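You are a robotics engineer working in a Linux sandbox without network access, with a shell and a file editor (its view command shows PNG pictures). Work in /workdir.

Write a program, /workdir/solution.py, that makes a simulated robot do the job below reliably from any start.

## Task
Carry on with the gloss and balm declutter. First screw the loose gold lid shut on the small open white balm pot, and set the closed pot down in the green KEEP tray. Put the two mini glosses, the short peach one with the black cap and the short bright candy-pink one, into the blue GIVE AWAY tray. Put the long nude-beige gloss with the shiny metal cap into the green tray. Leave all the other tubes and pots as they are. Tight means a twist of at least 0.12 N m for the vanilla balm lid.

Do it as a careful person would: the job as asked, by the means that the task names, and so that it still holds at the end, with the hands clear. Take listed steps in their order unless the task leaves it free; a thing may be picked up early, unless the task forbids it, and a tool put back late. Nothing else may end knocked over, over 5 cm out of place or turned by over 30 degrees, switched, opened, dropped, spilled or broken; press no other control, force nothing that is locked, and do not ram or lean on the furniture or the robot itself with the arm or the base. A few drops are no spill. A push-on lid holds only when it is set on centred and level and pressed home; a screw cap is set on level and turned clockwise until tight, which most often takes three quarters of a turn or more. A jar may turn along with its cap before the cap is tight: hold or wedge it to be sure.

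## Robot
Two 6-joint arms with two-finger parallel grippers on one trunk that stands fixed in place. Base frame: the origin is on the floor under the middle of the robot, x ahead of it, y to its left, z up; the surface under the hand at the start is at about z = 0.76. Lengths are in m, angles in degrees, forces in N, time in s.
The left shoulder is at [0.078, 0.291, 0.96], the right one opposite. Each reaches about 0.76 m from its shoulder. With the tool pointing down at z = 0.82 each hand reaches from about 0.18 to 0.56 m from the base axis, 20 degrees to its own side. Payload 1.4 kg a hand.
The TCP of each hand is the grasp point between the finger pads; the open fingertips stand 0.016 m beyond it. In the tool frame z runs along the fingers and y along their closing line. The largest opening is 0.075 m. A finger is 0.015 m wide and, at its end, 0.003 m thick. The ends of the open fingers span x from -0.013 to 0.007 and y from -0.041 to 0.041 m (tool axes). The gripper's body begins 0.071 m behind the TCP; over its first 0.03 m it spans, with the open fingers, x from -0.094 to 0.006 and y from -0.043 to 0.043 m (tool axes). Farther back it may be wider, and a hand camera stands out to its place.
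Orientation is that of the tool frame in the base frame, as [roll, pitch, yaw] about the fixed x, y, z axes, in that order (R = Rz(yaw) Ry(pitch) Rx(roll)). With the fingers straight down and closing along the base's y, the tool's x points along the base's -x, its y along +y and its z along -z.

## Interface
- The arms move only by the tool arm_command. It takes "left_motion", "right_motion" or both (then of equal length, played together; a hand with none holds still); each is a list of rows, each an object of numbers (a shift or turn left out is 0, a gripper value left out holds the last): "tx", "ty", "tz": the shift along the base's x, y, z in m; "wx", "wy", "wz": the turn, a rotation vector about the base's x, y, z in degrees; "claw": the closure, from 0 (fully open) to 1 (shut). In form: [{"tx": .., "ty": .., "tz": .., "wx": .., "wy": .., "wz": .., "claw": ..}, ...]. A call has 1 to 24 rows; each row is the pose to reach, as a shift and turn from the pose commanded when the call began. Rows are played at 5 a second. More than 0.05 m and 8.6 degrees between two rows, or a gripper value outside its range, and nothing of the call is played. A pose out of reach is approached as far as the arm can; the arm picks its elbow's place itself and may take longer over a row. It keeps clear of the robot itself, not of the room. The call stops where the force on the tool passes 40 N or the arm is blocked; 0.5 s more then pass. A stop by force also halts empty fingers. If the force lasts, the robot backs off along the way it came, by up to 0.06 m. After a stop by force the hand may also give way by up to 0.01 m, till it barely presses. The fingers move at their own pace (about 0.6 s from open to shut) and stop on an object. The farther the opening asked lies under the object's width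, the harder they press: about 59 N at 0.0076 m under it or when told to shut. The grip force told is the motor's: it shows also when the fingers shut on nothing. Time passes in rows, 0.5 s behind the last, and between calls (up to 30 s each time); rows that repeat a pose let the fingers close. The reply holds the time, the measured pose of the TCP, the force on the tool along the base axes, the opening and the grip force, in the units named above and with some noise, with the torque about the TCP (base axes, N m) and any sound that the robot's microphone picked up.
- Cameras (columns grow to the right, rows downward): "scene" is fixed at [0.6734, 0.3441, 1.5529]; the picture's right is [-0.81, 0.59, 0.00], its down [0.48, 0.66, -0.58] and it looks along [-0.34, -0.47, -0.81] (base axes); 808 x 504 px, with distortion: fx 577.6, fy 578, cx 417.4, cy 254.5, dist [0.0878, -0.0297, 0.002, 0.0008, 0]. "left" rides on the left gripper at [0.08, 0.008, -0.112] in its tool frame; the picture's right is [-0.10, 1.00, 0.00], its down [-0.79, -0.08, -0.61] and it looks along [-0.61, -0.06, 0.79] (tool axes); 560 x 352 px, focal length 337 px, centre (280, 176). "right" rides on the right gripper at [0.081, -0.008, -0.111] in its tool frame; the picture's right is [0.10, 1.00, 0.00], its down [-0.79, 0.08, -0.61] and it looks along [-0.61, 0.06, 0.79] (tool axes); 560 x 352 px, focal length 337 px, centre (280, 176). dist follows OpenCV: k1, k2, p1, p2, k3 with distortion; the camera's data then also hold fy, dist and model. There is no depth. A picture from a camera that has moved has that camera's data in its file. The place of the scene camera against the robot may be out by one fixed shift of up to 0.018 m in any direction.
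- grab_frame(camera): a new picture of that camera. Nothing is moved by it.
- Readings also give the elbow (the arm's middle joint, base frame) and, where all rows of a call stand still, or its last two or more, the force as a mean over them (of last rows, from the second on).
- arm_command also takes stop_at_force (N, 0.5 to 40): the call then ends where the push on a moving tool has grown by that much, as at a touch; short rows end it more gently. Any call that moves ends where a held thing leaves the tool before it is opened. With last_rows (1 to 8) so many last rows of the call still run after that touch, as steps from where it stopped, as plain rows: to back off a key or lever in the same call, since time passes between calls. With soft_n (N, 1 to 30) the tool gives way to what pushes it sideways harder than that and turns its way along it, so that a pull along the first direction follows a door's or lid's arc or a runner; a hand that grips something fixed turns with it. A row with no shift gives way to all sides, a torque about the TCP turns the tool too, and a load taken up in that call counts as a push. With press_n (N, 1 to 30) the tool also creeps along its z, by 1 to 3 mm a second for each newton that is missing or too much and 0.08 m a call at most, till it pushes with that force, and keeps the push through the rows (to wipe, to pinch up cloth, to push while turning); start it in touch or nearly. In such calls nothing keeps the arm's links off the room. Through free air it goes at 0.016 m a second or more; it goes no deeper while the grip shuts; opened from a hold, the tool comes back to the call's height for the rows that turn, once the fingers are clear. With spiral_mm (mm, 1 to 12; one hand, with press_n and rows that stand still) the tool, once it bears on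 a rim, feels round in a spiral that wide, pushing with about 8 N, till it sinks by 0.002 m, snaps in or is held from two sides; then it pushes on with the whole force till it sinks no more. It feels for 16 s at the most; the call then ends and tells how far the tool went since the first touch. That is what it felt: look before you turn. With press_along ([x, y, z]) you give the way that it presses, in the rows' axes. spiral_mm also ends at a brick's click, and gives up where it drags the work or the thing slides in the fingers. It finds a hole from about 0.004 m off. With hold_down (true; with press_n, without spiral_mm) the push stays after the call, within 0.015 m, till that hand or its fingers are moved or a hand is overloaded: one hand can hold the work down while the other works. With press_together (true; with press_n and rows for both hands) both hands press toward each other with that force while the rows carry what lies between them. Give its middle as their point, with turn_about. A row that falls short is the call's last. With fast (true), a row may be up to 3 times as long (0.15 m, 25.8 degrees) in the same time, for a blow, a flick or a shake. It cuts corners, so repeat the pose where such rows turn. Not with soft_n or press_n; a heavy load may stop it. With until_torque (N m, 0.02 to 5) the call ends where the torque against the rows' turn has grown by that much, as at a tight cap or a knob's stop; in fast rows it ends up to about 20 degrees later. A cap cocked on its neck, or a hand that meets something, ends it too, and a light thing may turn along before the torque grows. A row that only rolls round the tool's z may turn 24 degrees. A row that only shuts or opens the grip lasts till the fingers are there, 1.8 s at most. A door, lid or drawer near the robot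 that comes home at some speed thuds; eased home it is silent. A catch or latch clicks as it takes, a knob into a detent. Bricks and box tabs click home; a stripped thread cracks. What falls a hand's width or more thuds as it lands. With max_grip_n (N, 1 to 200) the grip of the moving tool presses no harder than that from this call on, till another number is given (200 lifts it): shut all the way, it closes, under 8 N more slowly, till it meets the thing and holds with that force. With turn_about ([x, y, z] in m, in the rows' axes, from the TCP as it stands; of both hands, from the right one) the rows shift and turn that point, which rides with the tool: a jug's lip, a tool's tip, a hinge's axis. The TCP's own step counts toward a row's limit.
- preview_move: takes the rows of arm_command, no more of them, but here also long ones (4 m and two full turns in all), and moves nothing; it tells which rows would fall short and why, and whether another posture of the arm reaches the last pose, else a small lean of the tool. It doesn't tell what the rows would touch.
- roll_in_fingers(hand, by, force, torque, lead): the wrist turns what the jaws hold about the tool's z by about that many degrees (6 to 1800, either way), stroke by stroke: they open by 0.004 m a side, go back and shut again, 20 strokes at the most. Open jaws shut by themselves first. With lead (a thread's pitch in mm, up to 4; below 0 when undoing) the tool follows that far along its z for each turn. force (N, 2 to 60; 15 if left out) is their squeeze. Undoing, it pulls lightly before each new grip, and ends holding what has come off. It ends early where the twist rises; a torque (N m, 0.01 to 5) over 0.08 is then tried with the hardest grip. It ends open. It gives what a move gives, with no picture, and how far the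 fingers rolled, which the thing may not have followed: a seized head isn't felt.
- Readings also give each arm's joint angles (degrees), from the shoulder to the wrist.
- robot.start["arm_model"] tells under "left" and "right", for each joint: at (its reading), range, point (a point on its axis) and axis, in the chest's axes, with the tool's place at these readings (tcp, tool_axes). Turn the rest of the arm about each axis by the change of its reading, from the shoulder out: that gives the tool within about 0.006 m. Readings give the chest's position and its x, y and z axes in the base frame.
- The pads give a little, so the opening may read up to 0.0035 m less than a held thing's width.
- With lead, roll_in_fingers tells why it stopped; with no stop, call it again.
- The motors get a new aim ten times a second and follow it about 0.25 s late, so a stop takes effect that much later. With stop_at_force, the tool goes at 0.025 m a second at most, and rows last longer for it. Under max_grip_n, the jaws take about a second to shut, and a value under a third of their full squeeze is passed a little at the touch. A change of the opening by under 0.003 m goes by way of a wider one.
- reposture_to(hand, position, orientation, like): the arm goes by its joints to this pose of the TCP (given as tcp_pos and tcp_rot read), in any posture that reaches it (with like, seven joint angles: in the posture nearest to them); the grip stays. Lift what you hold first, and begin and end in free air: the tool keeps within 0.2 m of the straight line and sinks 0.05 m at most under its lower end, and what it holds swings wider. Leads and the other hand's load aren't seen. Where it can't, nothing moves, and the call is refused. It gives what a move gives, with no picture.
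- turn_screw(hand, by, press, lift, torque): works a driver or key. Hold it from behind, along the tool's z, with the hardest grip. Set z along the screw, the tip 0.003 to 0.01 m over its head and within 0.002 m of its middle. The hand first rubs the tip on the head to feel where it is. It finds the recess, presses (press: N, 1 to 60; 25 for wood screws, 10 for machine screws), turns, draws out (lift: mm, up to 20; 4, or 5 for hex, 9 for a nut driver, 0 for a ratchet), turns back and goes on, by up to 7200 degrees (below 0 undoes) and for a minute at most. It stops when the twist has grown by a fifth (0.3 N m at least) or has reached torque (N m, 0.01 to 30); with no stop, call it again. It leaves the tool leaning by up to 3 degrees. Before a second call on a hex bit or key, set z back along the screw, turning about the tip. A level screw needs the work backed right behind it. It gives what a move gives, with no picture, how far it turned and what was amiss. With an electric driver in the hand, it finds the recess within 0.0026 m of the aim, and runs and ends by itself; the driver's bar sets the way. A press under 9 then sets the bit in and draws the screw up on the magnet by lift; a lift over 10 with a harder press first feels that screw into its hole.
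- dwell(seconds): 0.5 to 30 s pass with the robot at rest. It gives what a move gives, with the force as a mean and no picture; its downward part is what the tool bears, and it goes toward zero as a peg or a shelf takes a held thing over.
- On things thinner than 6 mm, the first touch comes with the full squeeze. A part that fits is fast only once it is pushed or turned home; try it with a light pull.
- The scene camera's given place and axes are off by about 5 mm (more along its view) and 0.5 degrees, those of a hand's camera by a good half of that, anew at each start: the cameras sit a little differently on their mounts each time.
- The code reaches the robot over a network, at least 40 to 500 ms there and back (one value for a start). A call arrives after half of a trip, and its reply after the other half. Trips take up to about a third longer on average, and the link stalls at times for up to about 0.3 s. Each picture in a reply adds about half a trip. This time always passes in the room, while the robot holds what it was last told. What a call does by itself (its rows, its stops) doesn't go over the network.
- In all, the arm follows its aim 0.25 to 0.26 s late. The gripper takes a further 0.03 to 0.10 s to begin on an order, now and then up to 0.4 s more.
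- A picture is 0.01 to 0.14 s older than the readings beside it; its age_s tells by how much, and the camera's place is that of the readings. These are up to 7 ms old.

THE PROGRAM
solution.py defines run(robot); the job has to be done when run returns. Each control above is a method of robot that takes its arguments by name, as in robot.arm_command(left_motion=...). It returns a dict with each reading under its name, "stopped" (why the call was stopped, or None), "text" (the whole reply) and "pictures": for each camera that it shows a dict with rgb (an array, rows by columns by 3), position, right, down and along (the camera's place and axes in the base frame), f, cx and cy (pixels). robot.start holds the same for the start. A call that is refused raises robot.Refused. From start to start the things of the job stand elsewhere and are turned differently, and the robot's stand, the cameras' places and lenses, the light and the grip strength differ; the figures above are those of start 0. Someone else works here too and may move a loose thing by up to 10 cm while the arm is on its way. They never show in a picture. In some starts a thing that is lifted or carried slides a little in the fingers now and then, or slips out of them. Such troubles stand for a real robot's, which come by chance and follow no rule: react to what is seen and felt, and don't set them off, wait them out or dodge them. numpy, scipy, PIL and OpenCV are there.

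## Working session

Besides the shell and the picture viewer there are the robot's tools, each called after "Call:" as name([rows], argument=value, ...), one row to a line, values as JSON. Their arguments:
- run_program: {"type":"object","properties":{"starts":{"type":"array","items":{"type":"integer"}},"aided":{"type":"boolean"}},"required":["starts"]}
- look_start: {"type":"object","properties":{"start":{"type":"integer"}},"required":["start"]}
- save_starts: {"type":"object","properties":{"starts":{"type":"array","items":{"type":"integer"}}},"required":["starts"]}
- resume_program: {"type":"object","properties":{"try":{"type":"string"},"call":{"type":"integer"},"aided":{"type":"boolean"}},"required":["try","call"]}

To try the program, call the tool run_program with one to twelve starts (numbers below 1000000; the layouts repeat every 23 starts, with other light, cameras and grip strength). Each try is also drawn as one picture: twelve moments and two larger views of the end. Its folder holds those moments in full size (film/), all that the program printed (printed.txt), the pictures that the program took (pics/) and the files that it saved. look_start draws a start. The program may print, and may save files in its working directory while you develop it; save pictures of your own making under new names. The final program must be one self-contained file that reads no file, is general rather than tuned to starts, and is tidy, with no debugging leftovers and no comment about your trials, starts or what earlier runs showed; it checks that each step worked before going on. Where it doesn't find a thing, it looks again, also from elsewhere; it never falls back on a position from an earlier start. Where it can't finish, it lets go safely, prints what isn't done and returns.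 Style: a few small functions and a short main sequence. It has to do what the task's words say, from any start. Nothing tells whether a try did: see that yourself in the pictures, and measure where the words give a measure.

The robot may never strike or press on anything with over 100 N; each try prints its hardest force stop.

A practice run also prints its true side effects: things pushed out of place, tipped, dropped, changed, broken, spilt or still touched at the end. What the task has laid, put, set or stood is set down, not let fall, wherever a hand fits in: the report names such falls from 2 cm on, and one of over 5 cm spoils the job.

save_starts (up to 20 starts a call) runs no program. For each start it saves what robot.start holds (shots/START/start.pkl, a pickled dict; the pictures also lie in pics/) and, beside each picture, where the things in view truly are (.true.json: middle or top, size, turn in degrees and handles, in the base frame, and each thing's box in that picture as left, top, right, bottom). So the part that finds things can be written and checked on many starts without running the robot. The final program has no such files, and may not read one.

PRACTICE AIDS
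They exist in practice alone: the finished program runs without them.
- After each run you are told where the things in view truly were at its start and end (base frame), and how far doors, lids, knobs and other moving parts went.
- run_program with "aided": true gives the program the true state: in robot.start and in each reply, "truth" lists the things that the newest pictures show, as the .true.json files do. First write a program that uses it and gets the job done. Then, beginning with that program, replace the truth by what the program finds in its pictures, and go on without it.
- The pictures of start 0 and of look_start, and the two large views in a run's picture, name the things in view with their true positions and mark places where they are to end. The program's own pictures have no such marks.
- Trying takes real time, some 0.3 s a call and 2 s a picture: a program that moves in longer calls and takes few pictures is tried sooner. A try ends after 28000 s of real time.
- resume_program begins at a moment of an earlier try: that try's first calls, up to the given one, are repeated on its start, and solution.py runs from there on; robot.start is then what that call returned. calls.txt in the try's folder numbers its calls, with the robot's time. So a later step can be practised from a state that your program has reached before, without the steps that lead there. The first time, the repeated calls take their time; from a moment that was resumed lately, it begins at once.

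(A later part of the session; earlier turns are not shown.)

View /workdir/tmp/m.png

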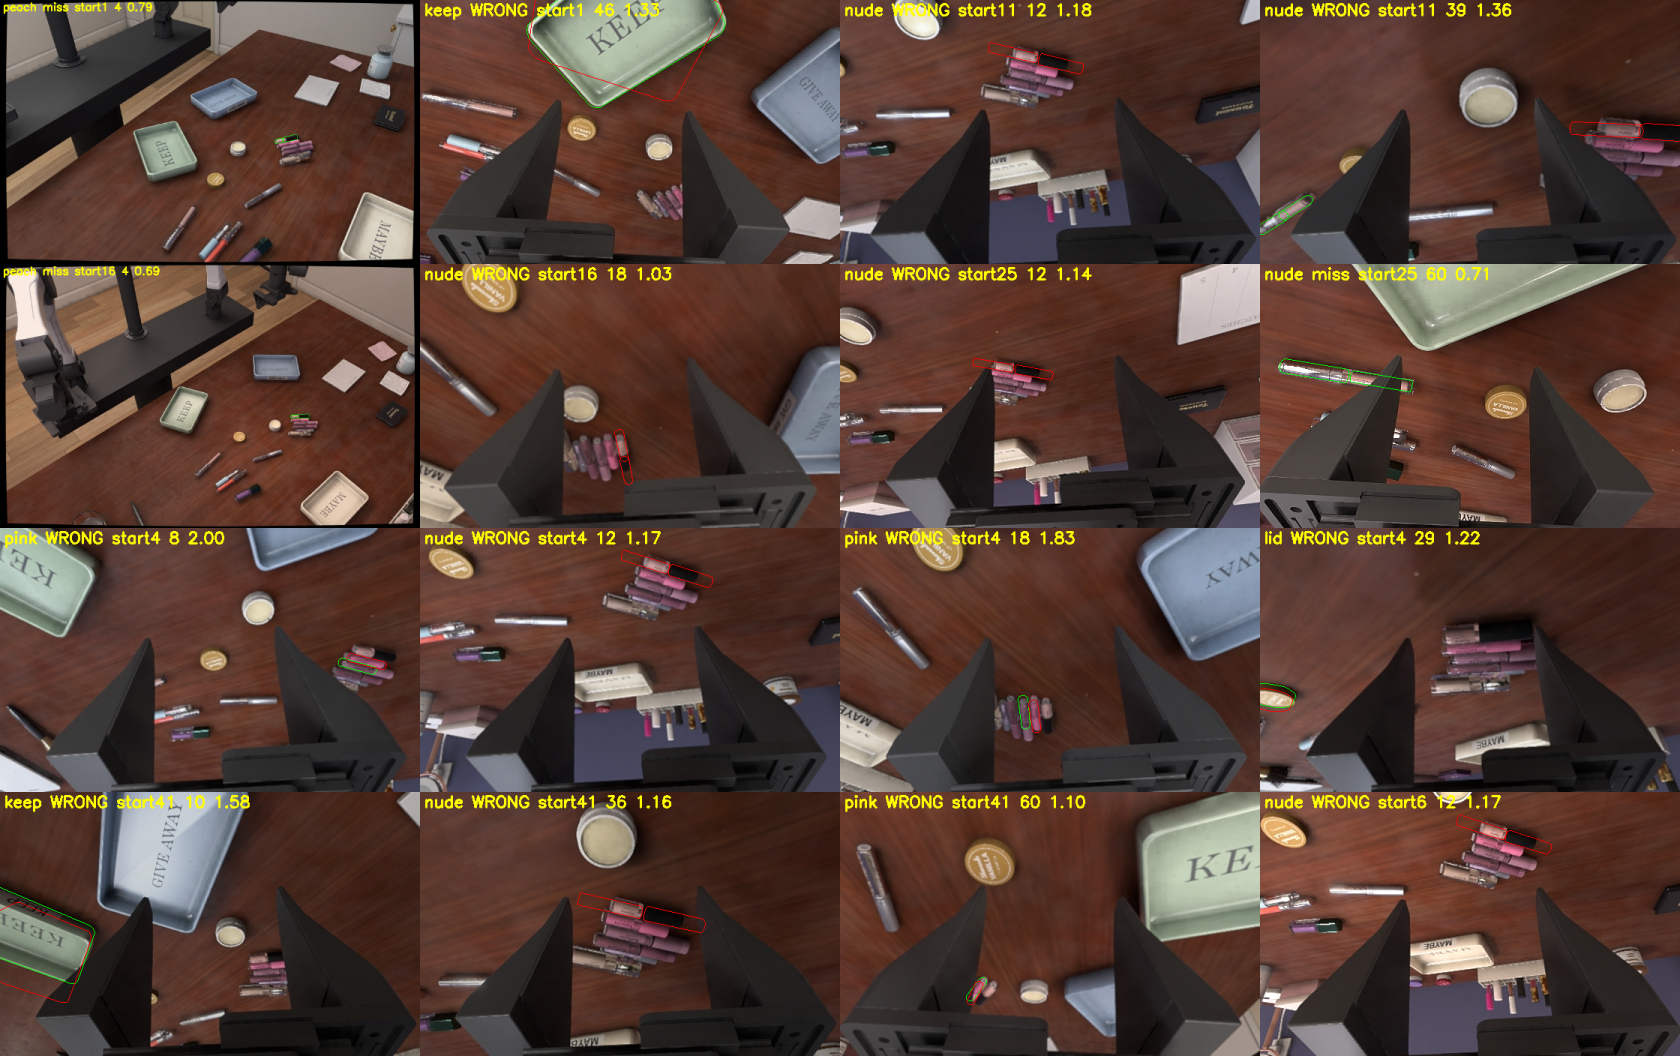

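```bash
cd /workdir; cat build.sh; wc -l src/*.py exp/*.py; cat src/00_head.py src/10_arm.py
```

```text
#!/bin/bash
# usage: build.sh [experiment main]
cd /workdir; cat src/[0-9]*.py > solution.py
cp solution.py tmp/core.py
if [ -n "$1" ]; then cat exp/dev.py "$1" >> solution.py; fi
   74 src/00_head.py
  184 src/10_arm.py
   84 src/20_view.py
  107 src/30_calib.py
  115 src/40_things.py
  102 exp/ba.py
    7 exp/data.py
   22 exp/dev.py
   22 exp/e1.py
   30 exp/e2.py
   38 exp/evaldet.py
   42 exp/fitmodel.py
   33 exp/gauge.py
   36 exp/kin.py
   36 exp/lib0.py
   37 exp/lib1.py
   27 exp/lidlib.py
   18 exp/mkstate.py
   24 exp/replay.py
   38 exp/samples.py
 1076 total
"""Gloss and balm declutter.

Each arm first measures its own errors from the wood grain that its hand camera sees.
Every thing is then found by colour and shape, looked at from close by, gripped with the
fingertips and carried low over the table. Lengths are in m and angles in degrees.
"""
from contextlib import suppress
from dataclasses import dataclass
from functools import cached_property
from itertools import chain, combinations

import cv2
import numpy as np
from scipy.ndimage import map_coordinates
from scipy.optimize import least_squares, minimize
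from scipy.spatial.transform import Rotation

TABLE = 0.76
UP = np.array([0.0, 0.0, 1.0])


class Setback(Exception):
    """A step did not work and may be tried again."""


# ---------------------------------------------------------------- geometry

def turn(vector):
    return cv2.Rodrigues(np.radians(np.asarray(vector, float)))[0]


def pose(position, rotation=np.eye(3)):
    result = np.eye(4)
    result[:3, :3], result[:3, 3] = rotation, position
    return result


def gap(goal, start):
    """Shift and turn, in base axes, that lead from one pose to another."""
    spin = Rotation.from_matrix(goal[:3, :3] @ start[:3, :3].T).as_rotvec(degrees=True)
    return np.r_[goal[:3, 3] - start[:3, 3], spin]


def moved(start, shift, spin=(0, 0, 0)):
    return pose(start[:3, 3] + shift, turn(spin) @ start[:3, :3])


def lifted(start, z):
    return moved(start, UP * (z - start[2, 3]))


def transform(matrix, points):
    """Apply a pose, a homography or a camera matrix to rows of points."""
    result = points @ matrix[:, :-1].T + matrix[:, -1]
    return result[..., :-1] / result[..., -1:]


def hand(position, yaw, lean, roll=0.0):
    """Pose of fingertips that point down, leaning out towards the heading yaw."""
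    return pose(position, turn(UP * yaw) @ turn([roll, 0, 0]) @ turn([0, 180 - lean, 0]))


def heading(vector):
    return np.degrees(np.arctan2(vector[1], vector[0]))


def nearest(angle, target, period):
    return target + (angle - target + period / 2) % period - period / 2


def along(angle):
    return np.array([np.cos(np.radians(angle)), np.sin(np.radians(angle)), 0.0])


# ---------------------------------------------------------------- arms

OPENING = 0.075
TIP = pose([0.003, 0, 0.016])
JOINTS = [0, 1, 3, 4, 5, 6]
CRUISE = TABLE + 0.045
LEAST_ELBOW = 26  # a straighter arm sways
MARGIN = np.array([2, 2, 3.5, 1.5, 2, 2])
STIFFNESS = np.radians([80, 80, 80, 10, 10, 10])
DEAD_BAND = np.array([0.17, 0.7, 0.45, 0.3, 0.3, 0.28])
BACKLASH = np.array([0.14, 0.02, 0.02, 0.02, 0.08, 0.05])
# Spread of the errors: joint zeros, sag under weight, base height and tilt, camera mount.
ERROR_SPREAD = np.r_[0.01, 1, 1, 2, 2, 2, 0.01, 1, 1, 3, 3, 0.01, 0.003, 0.5, 0.5, [0.003] * 3, [0.4] * 3]


class Arm:
    """One arm, steered by the true pose of the point between its fingertips."""

    def __init__(self, robot, side):
        model = robot.start["arm_model"][side]
        chest = pose(robot.start["chest position"], np.transpose(robot.start["chest axes"]))
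        self.robot, self.side = robot, side
        self.sign = 1 if side == "left" else -1
        self.zero = np.array(model["at"])[JOINTS]
        self.limits = np.array(model["range"])[JOINTS].T
        self.limits[0, 2] = LEAST_ELBOW
        self.pivots = transform(chest, np.array(model["point"])[JOINTS])
        self.axes = np.array(model["axis"])[JOINTS] @ chest[:3, :3].T
        self.home = chest @ pose(model["tcp"], Rotation.from_matrix(np.transpose(model["tool_axes"])).as_matrix())
        self.error = np.zeros(len(ERROR_SPREAD))
        self.q, self.aim, self.slack = self.zero, self.zero, np.zeros(6)
        self.read(robot.start)

    def read(self, reply):
        q = np.array(reply[self.side + "_joint angles"])[JOINTS]
        angles = Rotation.from_euler("xyz", reply[self.side + "_tcp_rot"], degrees=True)
        self.tcp = pose(reply[self.side + "_tcp_pos"], angles.as_matrix())
        self.slack = np.clip(self.slack + q - self.q, -BACKLASH, BACKLASH)
        self.q, self.reply, self.width = q, reply, reply[self.side + "_width"]

    def chain(self, q):
        """Pose of the TCP as the motors read it, and the fingertips' motion per degree."""
        frame, pivots, axes = np.eye(4), [], []
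        for pivot, axis, angle in zip(self.pivots, self.axes, q - self.zero):
            pivots.append(transform(frame, pivot))
            axes.append(frame[:3, :3] @ axis)
            rotation = turn(axis * angle)
            frame = frame @ pose(pivot - rotation @ pivot, rotation)
        tcp = frame @ self.home
        levers = np.cross(axes, (tcp @ TIP)[:3, 3] - np.array(pivots))
        return tcp, np.vstack([np.radians(levers.T), np.transpose(axes)])

    def correction(self, q, slack):
        """Transform from where the hand is read to where it truly is."""
        tcp, jacobian = self.chain(q)
        centre = tcp[:3, :3] @ [-0.045, 0, -0.14]
        weight = np.degrees(jacobian[2]) + np.cross(jacobian[3:].T, centre)[:, 2]
        true_q = q + self.error[:6] + self.error[6:12] * weight - slack
        tilt = turn([*self.error[13:15], 0])
        base = pose(self.pivots[0] - tilt @ self.pivots[0] + UP * self.error[12], tilt)
        return base @ self.chain(true_q)[0] @ np.linalg.inv(tcp)

    def tip(self):
        return self.correction(self.q, self.slack) @ self.tcp @ TIP

    def solve(self, goal, q=None, margin=1.0):
        """Joint angles that bring the fingertips to a pose, or None if it is out of reach."""
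        q = self.q if q is None else q
        rounding = np.linalg.inv(self.chain(self.q)[0]) @ self.tcp
        low, high = self.limits[0] + margin * MARGIN, self.limits[1] - margin * MARGIN
        for _ in range(20):
            tcp, jacobian = self.chain(q)
            miss = gap(goal, self.correction(q, self.slack) @ tcp @ rounding @ TIP)
            if np.abs(miss[:3]).max() < 5e-5 and np.abs(miss[3:]).max() < 0.02:
                return q
            step = np.linalg.lstsq(jacobian, miss, rcond=None)[0]
            q = np.clip(q + step / max(1, np.abs(step).max() / 25), low, high)
        return None

    def reaches(self, *goals):
        return all(self.solve(goal, self.zero, margin=4) is not None for goal in goals)

    def bearing(self, place):
        return heading(place[:2] - self.pivots[0, :2])

    def distance(self, place):
        return np.linalg.norm(place[:2] - self.pivots[0, :2])

    def send(self, aims, opening=None, **options):
        """Command a row for each set of joint angles."""
        start = self.chain(self.aim)[0]
        rows = [dict(zip(["tx", "ty", "tz", "wx", "wy", "wz"], gap(self.chain(aim)[0], start).tolist())) for aim in aims]
        if opening is not None:
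            rows = [dict(row, claw=float(np.clip(1 - opening / OPENING, 0, 1))) for row in rows]
        self.read(self.robot.arm_command(**{self.side + "_motion": rows}, **options))
        self.aim = aims[-1]
        trouble = self.reply["stopped"] or next((key for key in self.reply if "out of reach" in key), None)
        if trouble:
            self.relax()
            raise Setback(trouble)

    def relax(self):
        """Make the commanded pose the measured one."""
        self.aim = self.q
        with suppress(self.robot.Refused):
            self.read(self.robot.reposture_to(hand=self.side, position=self.reply[self.side + "_tcp_pos"],
                                              orientation=self.reply[self.side + "_tcp_rot"],
                                              like=self.reply[self.side + "_joint angles"]))

    def follow(self, path, **options):
        """Run through joint angles, leading each joint by its friction."""
        start, previous, lead, aims = self.q, self.q, self.aim - self.q, []
        for q, rest in zip(path, np.abs(path[-1] - np.array([self.q] + path[:-1]))):
            wanted = np.where(q > previous, DEAD_BAND, -DEAD_BAND)
            if np.abs(path[-1] - start).max() < 2:
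                wanted = np.where((lead / wanted > 1) & (lead / wanted < 2), lead, wanted)
            lead = lead + np.clip(wanted - lead, -0.35, 0.35) * (np.maximum(rest, np.abs(path[-1] - start)) > 0.04)
            aims.append(q + lead)
            previous = q
        self.send(aims, **options)

    def posture(self, tip):
        """Place, yaw, lean and roll of the fingertips, with the yaw on the wrist's own side."""
        yaw, roll, pitch = Rotation.from_matrix(tip[:3, :3] @ turn([0, 180, 0])).as_euler("ZXY", degrees=True)
        return np.r_[tip[:3, 3], nearest(yaw, self.bearing(tip[:3, 3]), 360), -pitch, roll]

    def move(self, goal, step=0.025, **options):
        """Go straight to a pose, easing in and out."""
        start, end, q = self.posture(self.tip()), self.posture(goal), self.solve(goal)
        if q is None:
            raise Setback("a pose is out of reach")
        rows = max(np.linalg.norm((end - start)[:3]) / step, (np.abs(q - self.q) / [4, 3, 4, 4.5, 4.5, 4.5]).max(),
                   np.linalg.norm(gap(goal, self.tip())[3:]) / 4.5)
        legs = int(rows / 22) + 1
        count = max(6, int(rows / legs) + 3)
        path = [self.q]
        for share in np.add.outer(range(legs), 0.5 - 0.5 * np.cos(np.pi * np.arange(1, count + 1) / count)).flat:
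            x, y, z, *angles = start + (end - start) * share / legs
            path.append(self.solve(hand([x, y, z], *angles), path[-1], margin=0.5))
            if path[-1] is None:
                raise Setback("the way is out of reach")
        for leg in range(legs):
            self.follow(path[1 + leg * count:1 + (leg + 1) * count], **options)

    def settle(self, goal, sideways=0.0007, upright=0.0012):
        """Creep to a pose against the joints' friction, mostly with the wrist."""
        weights = 1 / np.array([0.0002, 0.0002, 0.0005, 0.7, 0.7, 0.7])
        for _ in range(14):
            miss = gap(goal, self.tip())
            if np.linalg.norm(miss[:2]) < sideways and abs(miss[2]) < upright:
                return
            jacobian = self.chain(self.q)[1]
            system = np.vstack([jacobian * weights[:, None], np.diag([10, 20, 8, 2.5, 2.5, 2.5])])
            step = np.linalg.lstsq(system, np.r_[miss * weights, np.zeros(6)], rcond=None)[0]
            step *= np.linalg.norm(jacobian[:3] * step, axis=0) > 0.0002
            step += np.sign(step) * np.maximum(0, 0.55 * DEAD_BAND - np.sign(step) * (self.aim - self.q))
            self.send([self.aim + step * share for share in (0.3, 0.7, 1, 1)])

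    def rise(self):
        if self.tip()[2, 3] < CRUISE - 0.008:
            self.move(lifted(self.tip(), CRUISE), step=0.008)

    def travel(self, goal, **options):
        """Go to a pose at or above cruising height, drawing the hand in on the way if need be."""
        self.rise()
        try:
            self.move(goal, **options)
        except Setback as setback:
            if "way is out of reach" not in str(setback):
                raise
            bearing = self.bearing((self.tip() + goal)[:3, 3] / 2)
            self.move(lifted(hand(self.pivots[0] + 0.42 * along(bearing), bearing, 15), goal[2, 3]), **options)
            self.move(goal)

    def park(self):
        self.travel(hand([0.24, self.sign * 0.40, TABLE + 0.19], 0, 0))

    def grip(self, opening, **options):
        self.send([self.aim] * 5, opening, **options)

    def look(self):
        return View(self.robot.grab_frame(camera=self.side)["pictures"][self.side], self)
```

```bash
cd /workdir; cat src/20_view.py src/30_calib.py src/40_things.py
```

```text
# ---------------------------------------------------------------- pictures

FINGER = np.array([[x, y, z] for z, xs, ys in [(0.017, (-0.005, 0.007), (0, 0.0045)), (-0.06, (-0.06, 0.008), (-0.001, 0.026))]
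                   for x in xs for y in ys])
# Middle and spread of each colour's tones.
COLOURS = {"wood": ([0.0, 0.0, -0.1], [0.10, 0.07, 0.45]),
           "black": ([-0.42, -0.21, -1.0], [0.07, 0.06, 0.38]),
           "white": ([-0.44, -0.19, 0.9], [0.05, 0.05, 0.40]),
           "cream": ([-0.43, -0.06, 1.15], [0.04, 0.04, 0.20]),
           "gold": ([-0.30, 0.17, 0.75], [0.07, 0.11, 0.35]),
           "beige": ([-0.25, -0.19, 0.8], [0.045, 0.035, 0.25]),
           "pearl": ([-0.32, -0.10, 0.8], [0.03, 0.025, 0.25]),
           "candy": ([0.12, -0.45, 0.6], [0.08, 0.06, 0.35]),
           "mauve": ([-0.13, -0.35, 0.3], [0.06, 0.05, 0.35]),
           "green": ([-0.59, -0.13, 0.85], [0.055, 0.045, 0.45]),
           "blue": ([-0.60, -0.37, 0.85], [0.065, 0.055, 0.45])}


class View:
    """A picture without distortion, and the camera's true place."""

    def __init__(self, picture, arm=None):
        self.lens = np.array([[picture["f"], 0, picture["cx"] - 0.5],
                              [0, picture.get("fy", picture["f"]), picture["cy"] - 0.5], [0, 0, 1]])
        self.rgb = picture["rgb"].astype(np.float32)
        if picture.get("dist") is not None:
            self.rgb = cv2.undistort(self.rgb, self.lens, np.array(picture["dist"], float))
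        axes = Rotation.from_matrix(np.transpose([picture["right"], picture["down"], picture["along"]]))
        self.given, self.arm = pose(picture["position"], axes.as_matrix()), arm
        if arm:
            self.q, self.slack, self.tcp, self.width = arm.q, arm.slack, arm.tcp, arm.width
        self.update()

    def update(self):
        """Place the camera by the arm's present calibration."""
        self.camera = self.given
        if self.arm:
            correction = self.arm.correction(self.q, self.slack)
            self.camera = correction @ self.given @ pose(self.arm.error[15:18], turn(self.arm.error[18:]))
            self.tool = correction @ self.tcp
        self.matrix = self.lens @ np.linalg.inv(self.camera)[:3]

    def project(self, points):
        return transform(self.matrix, points)

    def plane(self, z):
        """Homography from x and y at a height to pixels."""
        return np.c_[self.matrix[:, :2], self.matrix[:, 2] * z + self.matrix[:, 3]]

    def ground(self, pixels, z=TABLE):
        return transform(np.linalg.inv(self.plane(z)), pixels)

    @cached_property
    def tones(self):
        """Logs of red over green, green over blue and brightness, all against those of the wood."""
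        logs = np.log(cv2.GaussianBlur(self.rgb, (0, 0), 0.8) + 4)
        tones = np.dstack([logs[..., 0] - logs[..., 1], logs[..., 1] - logs[..., 2], logs.mean(2)])
        return tones - np.median(tones[(tones[..., 0] > 0.3) & (tones[..., 2] < 4.9)], axis=0)

    def wood(self):
        return (np.abs(self.tones) < [0.27, 0.22, 0.55]).all(2)

    @cached_property
    def clear(self):
        """Pixels that the gripper does not cover."""
        mask = np.ones(self.rgb.shape[:2], np.float32)
        for side in (1, -1) if self.arm else ():
            corners = self.project(transform(self.tool, (FINGER + [0, self.width / 2, 0]) * [1, side, 1]))
            cv2.fillConvexPoly(mask, cv2.convexHull(np.int32(corners)), 0)
            mask[285:] = 0
        return mask

    @cached_property
    def odds(self):
        odds = {name: (1 + np.sum(((self.tones - np.float32(middle)) / np.float32(spread)) ** 2, axis=2) / 8) ** -6
                for name, (middle, spread) in COLOURS.items()}
        total = sum(odds.values()) + 0.003
        return {name: self.clear * value / total for name, value in odds.items()}

    def share(self, colours):
        """How surely each pixel has one of some colours."""
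        return sum(self.odds[name] for name in colours.split())


# ---------------------------------------------------------------- calibration

MAP = np.array([[0.001, 0, 0.15], [0, 0.001, -0.55], [0, 0, 1]])
MAP_SIZE = (700, 1100)
JITTER = np.array([0.0004, 0.0004, 0.0002, 0.04, 0.04, 0.07])
FINGER_ENDS = np.array([[0.006, -0.039, 0.016], [0.006, 0.039, 0.016]])
# Ahead, sideways, height of the fingertips, yaw from the arm's own bearing, lean.
SURVEY = [(0.31, 0.24, 0.19, 0, 0), (0.38, 0.08, 0.16, 15, 0), (0.44, 0.26, 0.13, -45, 8),
          (0.52, 0.20, 0.13, 0, 20), (0.58, 0.12, 0.07, -10, 33), (0.52, 0.04, 0.07, 35, 22),
          (0.47, 0.10, 0.08, 80, 3), (0.50, 0.14, 0.06, 10, 12), (0.47, 0.05, 0.07, -50, 10)]


def grain_map(view):
    """The wood grain as seen from straight above, and where it is seen."""
    def flat(image):
        return cv2.warpPerspective(image, warp, MAP_SIZE, flags=cv2.INTER_LINEAR | cv2.WARP_INVERSE_MAP)

    def mean(radius):
        return cv2.GaussianBlur(grey * seen, (0, 0), radius) / (cv2.GaussianBlur(seen, (0, 0), radius) + 1e-6)

    warp = view.plane(TABLE) @ MAP
    grey = flat(cv2.GaussianBlur(np.log(view.rgb.sum(2) + 10), (0, 0), 0.7))
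    cells = np.moveaxis(np.indices(MAP_SIZE[::-1])[::-1], 0, 2)
    near = np.linalg.norm(transform(MAP, cells) - view.camera[:2, 3], axis=2) < 1.5 * (view.camera[2, 3] - TABLE)
    near &= cells @ warp[2, :2] + warp[2, 2] > 0
    seen = np.float32(near & (flat(cv2.erode(np.float32(view.wood()), np.ones((7, 7)))) > 0.99))
    return np.clip((mean(0.9) - mean(4)) * seen, -0.05, 0.05), seen, warp


def match_grain(first, second, half, reach):
    """Rows of a pixel in each of two pictures that show one spot, and a 2 x 2 weight."""
    edge, matches = half + reach, []
    shared = cv2.blur(first[1], (2 * half,) * 2) * cv2.blur(second[1], (2 * half,) * 2)
    for y, x in np.argwhere(shared[edge:-edge:half, edge:-edge:half] > 0.55) * half + edge:
        scores = cv2.matchTemplate(second[0][y - edge:y + edge + 1, x - edge:x + edge + 1],
                                   first[0][y - half:y + half + 1, x - half:x + half + 1], cv2.TM_CCORR_NORMED)
        _, best, _, (i, j) = cv2.minMaxLoc(scores)
        if best < 0.5 or not (0 < i < 2 * reach and 0 < j < 2 * reach):
            continue
        peak = scores[j - 1:j + 2, i - 1:i + 2].astype(float)
        skew = (peak[0, 2] + peak[2, 0] - peak[0, 0] - peak[2, 2]) / 4
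        curve = np.array([[2 * best - peak[1, 0] - peak[1, 2], skew], [skew, 2 * best - peak[0, 1] - peak[2, 1]]])
        if np.linalg.eigvalsh(curve)[0] > 0.003:
            fine = np.linalg.solve(curve, [peak[1, 2] - peak[1, 0], peak[2, 1] - peak[0, 1]]) / 2
            matches.append(np.r_[transform(first[2], np.array([x, y])),
                                 transform(second[2], fine + [x + i - reach, y + j - reach]),
                                 np.linalg.cholesky(curve / (1.05 - best)).T.ravel()])
    return np.reshape(matches, (-1, 8))


def finger_pixels(views):
    """Where the ends of the open fingers stand out against the wood."""
    redness, ends = np.array([view.rgb[..., 0] - view.rgb[..., 1] for view in views]), []
    woods = np.array([view.wood() for view in views])
    for x, y in np.int32(views[0].project(transform(views[0].tool, FINGER_ENDS))):
        clearest = np.argsort(-woods[:, y - 32:y + 25, x - 30:x + 30].sum((1, 2)))[:5]
        window = np.median(redness[clearest, y - 32:y + 40, x - 45:x + 45], axis=0)
        finger, wood = np.percentile(window, [3, 65])
        cover = np.clip(2 * (wood - window) / (wood - finger) - 0.5, 0, 1)
        _, labels, stats, _ = cv2.connectedComponentsWithStats(np.uint8(cover > 0.7))
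        cover *= cv2.dilate(np.uint8(labels == 1 + stats[1:, cv2.CC_STAT_AREA].argmax()), np.ones((5, 5)))
        top = np.interp(3.0, np.maximum.accumulate(cover.sum(1)), np.arange(len(cover)))
        rows = np.exp(-0.5 * (np.arange(len(cover)) - top - 2) ** 2) @ cover
        ends.append([x - 45 + rows @ np.arange(len(rows)) / rows.sum(), y - 32 + top])
    return np.array(ends)


def calibrate(arm, views):
    """Fit the arm's errors so that all pictures agree on the grain and on the fingers."""
    def misfit(scaled):
        error, jitters = np.split(scaled, [len(ERROR_SPREAD)])
        if not np.array_equal(arm.error, error * ERROR_SPREAD):
            arm.error = error * ERROR_SPREAD
            for view in views:
                view.update()
        cameras = np.array([moved(view.camera, jitter[:3], jitter[3:])
                            for view, jitter in zip(views, jitters.reshape(-1, 6) * JITTER)])[owners]
        directions = np.einsum("nkij,nkj->nki", cameras[..., :3, :3], rays)
        spots = cameras[..., :2, 3] + directions[..., :2] * (TABLE - cameras[..., 2:3, 3]) / directions[..., 2:]
        grain = np.einsum("nij,nj->ni", weights, spots[:, 0] - spots[:, 1]).ravel() * 1000 / tolerance
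        fingers = np.mean([view.project(transform(view.tool, FINGER_ENDS)) for view in views], axis=0) - ends
        return np.r_[np.sign(grain) * np.sqrt(np.log1p(grain ** 2)), fingers.ravel() / 0.3, scaled]

    ends, scaled = finger_pixels(views), np.zeros(len(ERROR_SPREAD) + 6 * len(views))
    for half, reach, tolerance in [(26, 20, 2.0), (20, 8, 0.5), (14, 3, 0.2)]:
        maps = [grain_map(view) for view in views]
        found = {pair: match_grain(maps[pair[0]], maps[pair[1]], half, reach)
                 for pair in combinations(range(len(views)), 2)}
        owners = np.repeat(list(found), [len(rows) for rows in found.values()], axis=0)
        matches = np.vstack(list(found.values()))
        rays = np.dstack([matches[:, :4].reshape(-1, 2, 2), np.ones((len(matches), 2))]) @ np.linalg.inv(views[0].lens).T
        weights = matches[:, 4:].reshape(-1, 2, 2)
        scaled = least_squares(misfit, scaled, ftol=1e-3, max_nfev=15, x_scale=30.0).x
        misfit(scaled)


def survey(arm):
    """Look over the table from many sides, and calibrate the arm by these pictures."""
    views = []
    for x, y, z, yaw, lean in SURVEY:
        place = np.array([x, arm.sign * y, TABLE + z])
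        arm.travel(hand(place, arm.bearing(place) + arm.sign * yaw, lean), opening=OPENING)
        views.append(arm.look())
    calibrate(arm, views)
    return views


# ---------------------------------------------------------------- finding things

RING = np.array([along(angle) for angle in range(0, 360, 10)])


def disc(radius, *heights):
    return np.vstack([RING * radius + UP * height for height in heights])


def rod(radius, *ends):
    return np.vstack([RING[::2, [2, 0, 1]] * radius + [end, 0, 0.007] for end in ends])


def slab(length, width, height):
    return RING * 0.012 + np.sign(RING + 1e-6) * [length / 2 - 0.012, width / 2 - 0.012, 0] + UP * height


@dataclass(eq=False)
class Thing:
    """Convex parts by their colours, and a halo into which the first colours must not run on."""
    name: str
    parts: list
    halo: np.ndarray
    turns: tuple = ()
    width: float = 0.0


POT_BODY = np.vstack([disc(0.019, 0, 0.009), disc(0.0175, 0.017)])
TRAY_BODY = np.vstack([slab(0.160, 0.105, 0), slab(0.170, 0.115, 0.028)])
LID = Thing("lid", [("gold", disc(0.0195, 0, 0.009))], disc(0.028, 0, 0.009), width=0.039)
POT = Thing("open pot", [("cream white", POT_BODY), ("cream", disc(0.009, 0.016))], disc(0.027, 0, 0.017), width=0.038)
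CLOSED = Thing("closed pot", [("gold", disc(0.0195, 0.0105, 0.0195))], disc(0.028, 0.0105, 0.0195), width=0.039)
PEACH = Thing("peach mini gloss", [("beige", rod(0.005, -0.029, -0.008)), ("black", rod(0.0068, -0.005, 0.031))],
              rod(0.005, -0.043, 0.006), (0, 180), 0.062)
PINK = Thing("pink mini gloss", [("candy", rod(0.0058, -0.028, 0.028))], rod(0.0058, -0.042, 0.042), (0,), 0.060)
NUDE = Thing("nude gloss", [("beige", rod(0.005, -0.052, -0.001)), ("white blue black green", rod(0.006, 0.004, 0.055))],
             rod(0.005, -0.066, 0.014), (0, 180), 0.014)
KEEP = Thing("green tray", [("green", TRAY_BODY)], slab(0.21, 0.155, 0.014), (0, 60, 120))
GIVE = Thing("blue tray", [("blue", TRAY_BODY)], slab(0.21, 0.155, 0.014), (0, 60, 120))


def covered(sums, pixels):
    """Sum of a score over the convex hull of some pixels, from its sums along the rows."""
    start = cv2.convexHull(np.float32(pixels))[:, 0].astype(float)
    edge = np.roll(start, 1, axis=0) - start
    top, bottom = np.clip([start[:, 1].min(), start[:, 1].max()], 0, len(sums) - 1)
    rows = top + (bottom - top) * (np.arange(48) + 0.5) / 48
    share = (rows[:, None] - start[:, 1]) / (edge[:, 1] + 1e-9)
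    columns, hit = start[:, 0] + share * edge[:, 0], (share >= 0) & (share <= 1)
    sides = columns.min(1, where=hit, initial=1e4), columns.max(1, where=hit, initial=-1e4)
    left, right = (map_coordinates(sums, [rows, side - 0.5], order=1, mode="nearest") for side in sides)
    return (right - left).mean() * (bottom - top)


def align(view, outlines, place, turning, step=0.004):
    """Shift a level pose till its outlines cover the most of their scores."""
    def shifted(x):
        return moved(place, [x[0] * step, x[1] * step, 0], UP * x[2] * 8 if turning else (0, 0, 0))

    def loss(x):
        return -sum(covered(sums, view.project(transform(shifted(x), corners))) for sums, corners in outlines)

    count = 3 if turning else 2
    options = {"initial_simplex": np.eye(count + 1, count) - 0.3, "xatol": 0.015, "fatol": np.inf, "maxfev": 150}
    return shifted(minimize(loss, np.zeros(count), method="Nelder-Mead", options=options).x)


def outlines_of(view, thing):
    """Each part's score speaks for its own colours and against all others but glare."""
    return [(np.cumsum(view.share(colours) + view.share(colours + " white cream").clip(max=view.clear) - view.clear, axis=1),
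             corners) for colours, corners in thing.parts]


def likeness(view, thing, place):
    """Above 1 where enough of a thing is in view and has its colours."""
    def sums(image, corners):
        return covered(np.cumsum(image, axis=1), view.project(transform(place, corners)))

    marks = []
    for colours, corners in thing.parts:
        area = cv2.contourArea(cv2.convexHull(np.float32(view.project(transform(place, corners)))))
        seen = sums(view.clear, corners) + 1e-6
        marks += [sums(view.share(colours), corners) / seen / 0.4, seen / area / 0.3 if marks else seen / area / 0.5]
    colours, corners = thing.parts[0]
    spilt, around = (sums(image, thing.halo) - sums(image, corners) for image in (view.share(colours), view.clear))
    return min(*marks, 2 - spilt / (around + 1e-6) / 0.3)


def guesses(view, thing):
    """Poses suggested by the patches of a thing's first colours that are about its size."""
    colours, corners = thing.parts[0]
    middle, size = (corners.min(0) + corners.max(0)) / 2, np.ptp(corners[:, 0])
    patches = cv2.morphologyEx(np.uint8(view.share(colours) > 0.5), cv2.MORPH_OPEN, np.ones((3, 3)))
    _, labels, stats, _ = cv2.connectedComponentsWithStats(cv2.morphologyEx(patches, cv2.MORPH_CLOSE, np.ones((7, 7))))
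    for label in 1 + np.argsort(-stats[1:, cv2.CC_STAT_AREA])[:25]:
        points = view.ground(np.argwhere(labels == label)[:, ::-1], TABLE + middle[2])
        centre, (spreads, axes) = points.mean(0), np.linalg.eigh(np.cov(points.T))
        if 0.12 < centre[0] < 0.8 and abs(centre[1]) < 0.52 and 0.35 < np.sqrt(12 * spreads[1]) / size < 1.8:
            for angle in np.add(thing.turns or [0], heading(axes[:, 1])):
                yield pose([*centre, TABLE], turn(UP * angle)) @ pose([-middle[0], 0, 0])


def detect(view, thing, expected=None):
    """The pose of a thing in a picture, or None."""
    outlines, best, best_mark = outlines_of(view, thing), None, 1.0
    for guess in chain([] if expected is None else [expected], guesses(view, thing)):
        place = align(view, outlines, guess, thing.turns, step=np.ptp(thing.halo[:, 1]) / 12 + 0.002)
        mark = likeness(view, thing, place)
        if mark > best_mark:
            best, best_mark = place, mark
        if best_mark > 1.6:
            break
    return best
```

```bash
cd /workdir; cat exp/dev.py exp/replay.py exp/data.py exp/gauge.py exp/evaldet.py exp/lidlib.py; ls exp runs; ls shots | head -40
```

```text
import pickle, time
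np.set_printoptions(precision=2, suppress=True, linewidth=200)
class Logged:
    def __init__(s, robot):
        s.r=robot; s.start=robot.start; s.Refused=robot.Refused; s.log=[('start',{},robot.start)]; s.truth={}
        s.keep(robot.start)
    def keep(s,rep):
        for x in rep.get('truth',[]):
            if 'centre' in x: s.truth[x['name']]=x
    def __getattr__(s,name):
        def f(**kw):
            rep=getattr(s.r,name)(**kw); s.log.append((name,kw,rep)); s.keep(rep); return rep
        return f
    def mark(s,tag,**kw): s.log.append(('mark:'+tag,kw,{}))
    def save(s): pickle.dump(s.log,open('log.pkl','wb'))
def logged(main):
    def run(robot):
        r=Logged(robot)
        try: main(r)
        finally: r.save()
    return run
MM=np.array([1000,1000,1000,1,1,1])
import pickle,sys,numpy as np,glob,cv2
np.set_printoptions(precision=2,suppress=True,linewidth=220)
sys.path.insert(0,'/workdir/tmp'); sys.path.insert(0,'/workdir')
from core import *
from tools_montage import montage
def replay(run):
    """yield (index, tag, view, truth) for each picture, with the final calibration of its arm"""
    log=pickle.load(open('/workdir/runs/%s/log.pkl'%run,'rb'))
    class R: start=log[0][2]
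    arms={s:Arm(R,s) for s in ('left','right')}
    for n,kw,r in log:
        if n=='mark:calib': arms[kw['side']].error=kw['error']
    truth={}; tag={}; out=[]
    for i,(n,kw,r) in enumerate(log):
        for t in r.get('truth',[]):
            if 'centre' in t: truth[t['name']]=t
        if n=='mark:look': tag=kw
        if n=='arm_command':
            for s,a in arms.items():
                if s+'_motion' in kw: a.read(r)
        if n=='grab_frame':
            c=kw['camera']; out.append((i,dict(tag,camera=c),View(r['pictures'][c],arms.get(c)),dict(truth))); tag={}
    return out
def bgr(v): return np.ascontiguousarray(np.uint8(np.clip(v.rgb[...,::-1],0,255)))
import sys; sys.path.insert(0,'/workdir/exp')
from replay import *
import os
def dataset(prefixes=('014','016')):
    for run in sorted(d for d in os.listdir('/workdir/runs') if d[:3] in prefixes):
        if not os.path.exists('/workdir/runs/%s/log.pkl'%run): continue
        yield run,[(i,tag,v,T) for i,tag,v,T in replay(run) if not(v.arm and v.q[2]<30)]
from data import *
exec(open('/workdir/exp/lidlib.py').read())
FINGER=np.array([[x,y,z] for z,xs,ys in [(0.017,(-0.005,0.007),(-0.0005,0.004)),(-0.06,(-0.06,0.008),(-0.002,0.026))] for x in xs for y in ys])
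def clear(v):
    m=np.ones(v.rgb.shape[:2],np.uint8)
    if v.arm:
        m[285:]=0
        for s in(1,-1): cv2.fillConvexPoly(m,cv2.convexHull(np.int32(v.project(transform(v.tool,(FINGER+[0,v.width/2,0])*[1,s,1])))),0)
    return m
def visible(v,m,pts):
    if (transform(np.linalg.inv(v.camera),pts)[:,2]<0.03).any(): return np.zeros(len(pts),bool)
    p=np.int32(np.round(v.project(pts))); ok=(p>=0).all(1)&(p<m.shape[::-1]).all(1)
    ok[ok]=m[p[ok,1],p[ok,0]]>0; return ok
if __name__=='__main__':
  G={}
  for run,D in dataset():
    for cam in('left','right','scene'):
        A=[];B=[]
        for i,tag,v,T in D:
            if tag['camera']!=cam: continue
            m=clear(v)
            for n,shape in[('vanilla balm lid',LID),('vanilla balm pot',POT)]:
                if n not in T: continue
                c=np.r_[T[n]['centre'][:2],TABLE]
                if not visible(v,m,disc(0.03,0.008)+c).all() or (v.arm and np.linalg.norm(v.camera[:3,3]-c)>0.3): continue
                A.append(c[:2]); B.append(fit_round(v,shape,c)[:2])
        if len(A)<2: continue
        A=np.array(A);B=np.array(B)
        f=lambda x:np.r_[((A-[0.5,0])@turn(UP*x[2])[:2,:2].T+[0.5,0]+x[:2]/1000-B).ravel()*1000,x[2]/2]
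        r=least_squares(f,[*np.median(B-A,axis=0)*1000,0],loss='cauchy'); x=r.x
        G[run,cam]=pose([0.5+x[0]/1000,x[1]/1000,0],turn(UP*x[2]))@pose([-0.5,0,0])
        print(run,cam,len(A),x,'med',np.median(abs(r.fun)).round(2))
  pickle.dump(G,open('/workdir/tmp/gauge.pkl','wb'))
from data import *
from gauge import visible
import core,time
G=pickle.load(open('/workdir/tmp/gauge.pkl','rb'))
TH={'lid':(core.LID,'vanilla balm lid',0,0),'pot':(core.POT,'vanilla balm pot',0,0),'peach':(core.PEACH,'peach mini lip gloss',0.014,90),'pink':(core.PINK,'pink mini lip gloss',0.009,90),'nude':(core.NUDE,'nude lip gloss',0.016,90),'keep':(core.KEEP,'keep tray',0,0),'give':(core.GIVE,'give away tray',0,0)}
def true_pose(k,T):
    th,n,s,d=TH[k]
    if n not in T: return None
    return pose([*T[n]['centre'][:2],TABLE],turn(UP*(T[n]['yaw']+d)))@pose([s,0,0])
if __name__=='__main__':
  keys=sys.argv[1].split(',') if len(sys.argv)>1 else list(TH); R={k:[] for k in keys}; bad=[]
  for run,D in dataset(sys.argv[2].split(',') if len(sys.argv)>2 else ('016',)):
    for i,tag,v,T in D:
        for k in keys:
            th=TH[k][0]; tp=true_pose(k,T); tp=true_pose(k,D[-1][3]) if tp is None else tp
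            g=G.get((run,tag['camera']),np.eye(4)); tp=g@tp
            t0=time.time(); p=detect(v,th); dt=time.time()-t0
            pts=transform(tp,np.vstack([c for _,c in th.parts])); vis=visible(v,v.clear,pts).mean(); dist=np.linalg.norm(tp[:3,3]-v.camera[:3,3])
            if p is None: res='miss' if vis>0.9 else 'none'; e=None;m=0
            else:
                e=gap(np.linalg.inv(tp)@p,np.eye(4))[[0,1,5]]*[1000,1000,1]; e[2]=nearest(e[2],0,180) if th.turns else 0; m=likeness(v,th,p)
                res='ok' if np.hypot(*e[:2])<12 and abs(e[2])<12 else 'WRONG'
            R[k].append((res,tag['camera'],tag.get('what'),e,m,dt,dist))
            if res=='WRONG' or (res=='miss' and (dist<0.3 or not v.arm)):
                im=bgr(v)
                for q,col in((tp,(0,255,0)),(p,(0,0,255))):
                    if q is not None and (transform(np.linalg.inv(v.camera)@q,th.halo)[:,2]>0.02).all():
                        for _,c in th.parts: cv2.polylines(im,[cv2.convexHull(np.int32(v.project(transform(q,c))))],True,col)
                cv2.putText(im,'%s %s %s %d %.2f'%(k,res,run[4:],i,m if p is not None else likeness(v,th,tp)),(5,20),0,0.7,(0,255,255),2); bad.append(cv2.resize(im,(560,352)))
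        for c in('odds','tones'): v.__dict__.pop(c,None)
  from collections import Counter
  for k in keys:
    print(k,'scene',dict(Counter(r[0] for r in R[k] if r[1]=='scene')),'hand',dict(Counter(r[0] for r in R[k] if r[1]!='scene')),'t %.2f'%np.mean([r[5] for r in R[k]]),'wrong marks',np.array([r[4] for r in R[k] if r[0]=='WRONG']))
    for nm,sel in(('scene',lambda r:r[1]=='scene'),('close',lambda r:r[1]!='scene' and r[6]<0.21)):
        E=np.array([r[3] for r in R[k] if r[0]=='ok' and sel(r)]); M=[r[4] for r in R[k] if r[0]=='ok' and sel(r)]
        if len(E): print('   ',nm,len(E),'med',np.median(E,0),'p90 abs',np.percentile(abs(E),90,axis=0),'marks',np.percentile(M,[0,10,50]))
  print(len(bad))
  if bad: cv2.imwrite('/workdir/tmp/m.png',montage(bad[:: max(1,len(bad)//16)][:16],4,0.75))
def notwood(v):
    w=np.median(v.rgb[v.wood()],axis=0); n=v.rgb/w
    s=np.clip((n[...,1]-0.55*n[...,0]-0.85)/0.35,-1,1)
    return s
def fit_round(v,shape,guess,z=TABLE):
    sums=np.cumsum(notwood(v),axis=1)
    f=lambda x:-covered(sums,v.project(shape+np.r_[x/1000,z]))
    g=np.array(guess[:2])*1000
    x=min((g+[i,j] for i in range(-20,21,5) for j in range(-20,21,5)),key=f)
    r=minimize(f,x,method='Nelder-Mead',options=dict(initial_simplex=x+[[0,0],[3,0],[0,3]],xatol=0.03,fatol=0.05))
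    return np.r_[r.x/1000,z]
LID=disc(0.0195,0,0.009); POT=np.vstack([disc(0.019,0,0.009),disc(0.0175,0.017)])
def lean_for(a,places,spin=0):
    for lean in range(10,41,2):
        if all(a.solve(hand(p+UP*h,a.bearing(p)+y,lean),margin=6) is not None for p in places for h in (0,0.04) for y in (-spin,0,spin)): return lean
def look_round(a,shape,p,yaw,lean):
    for back,h in [(0.0,0.04),(0.0,0.035)]:
        a.move(hand(p+UP*h+along(yaw)*back,yaw,lean)); v=a.look(); p=fit_round(v,shape,p); print('fit',p*1000)
    return p
def brief(a):
    r=a.reply; s=a.side
    return 'F %s T %s w %.4f %s'%(r[s+'_force'],r[s+'_torque'],a.width,r['stopped'] or '')
def extra(a):
    return [l for l in a.reply['text'].split('\n') if not any(l.startswith(k) for k in ('left_','right_','chest','time'))]
def show(robot,a,tag,held,pot):
    a.look(); T=robot.truth; l=T['vanilla balm lid']; p=T['vanilla balm pot']
    print(tag,'read',((a.tip()@held)[:3,3]-pot)*1000,'| lid',l['centre'],l['yaw'],l['tilt'],l['foot_top_z'],'pot',p['centre'],p['yaw'],p['tilt'],brief(a))
exp:
ba.py
data.py
dev.py
e1.py
e2.py
evaldet.py
fitmodel.py
gauge.py
kin.py
lib0.py
lib1.py
lidlib.py
mkstate.py
replay.py
samples.py

runs:
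003_start0
004_start0
004_start10
005_start0
006_start13
006_start3
007_start13
008_start13
009_start3
010_start3
011_start3
012_start3
013_start3
014_start17
014_start18
014_start2
014_start5
014_start7
014_start9
015_start18
015_start7
016_start1
016_start11
016_start16
016_start25
016_start4
016_start41
016_start6
016_start8
0
1
10
11
12
13
14
15
16
17
18
19
2
20
21
22
23
24
25
26
27
28
29
3
30
31
32
33
34
35
36
37
38
39
4
5
6
7
8
9
```

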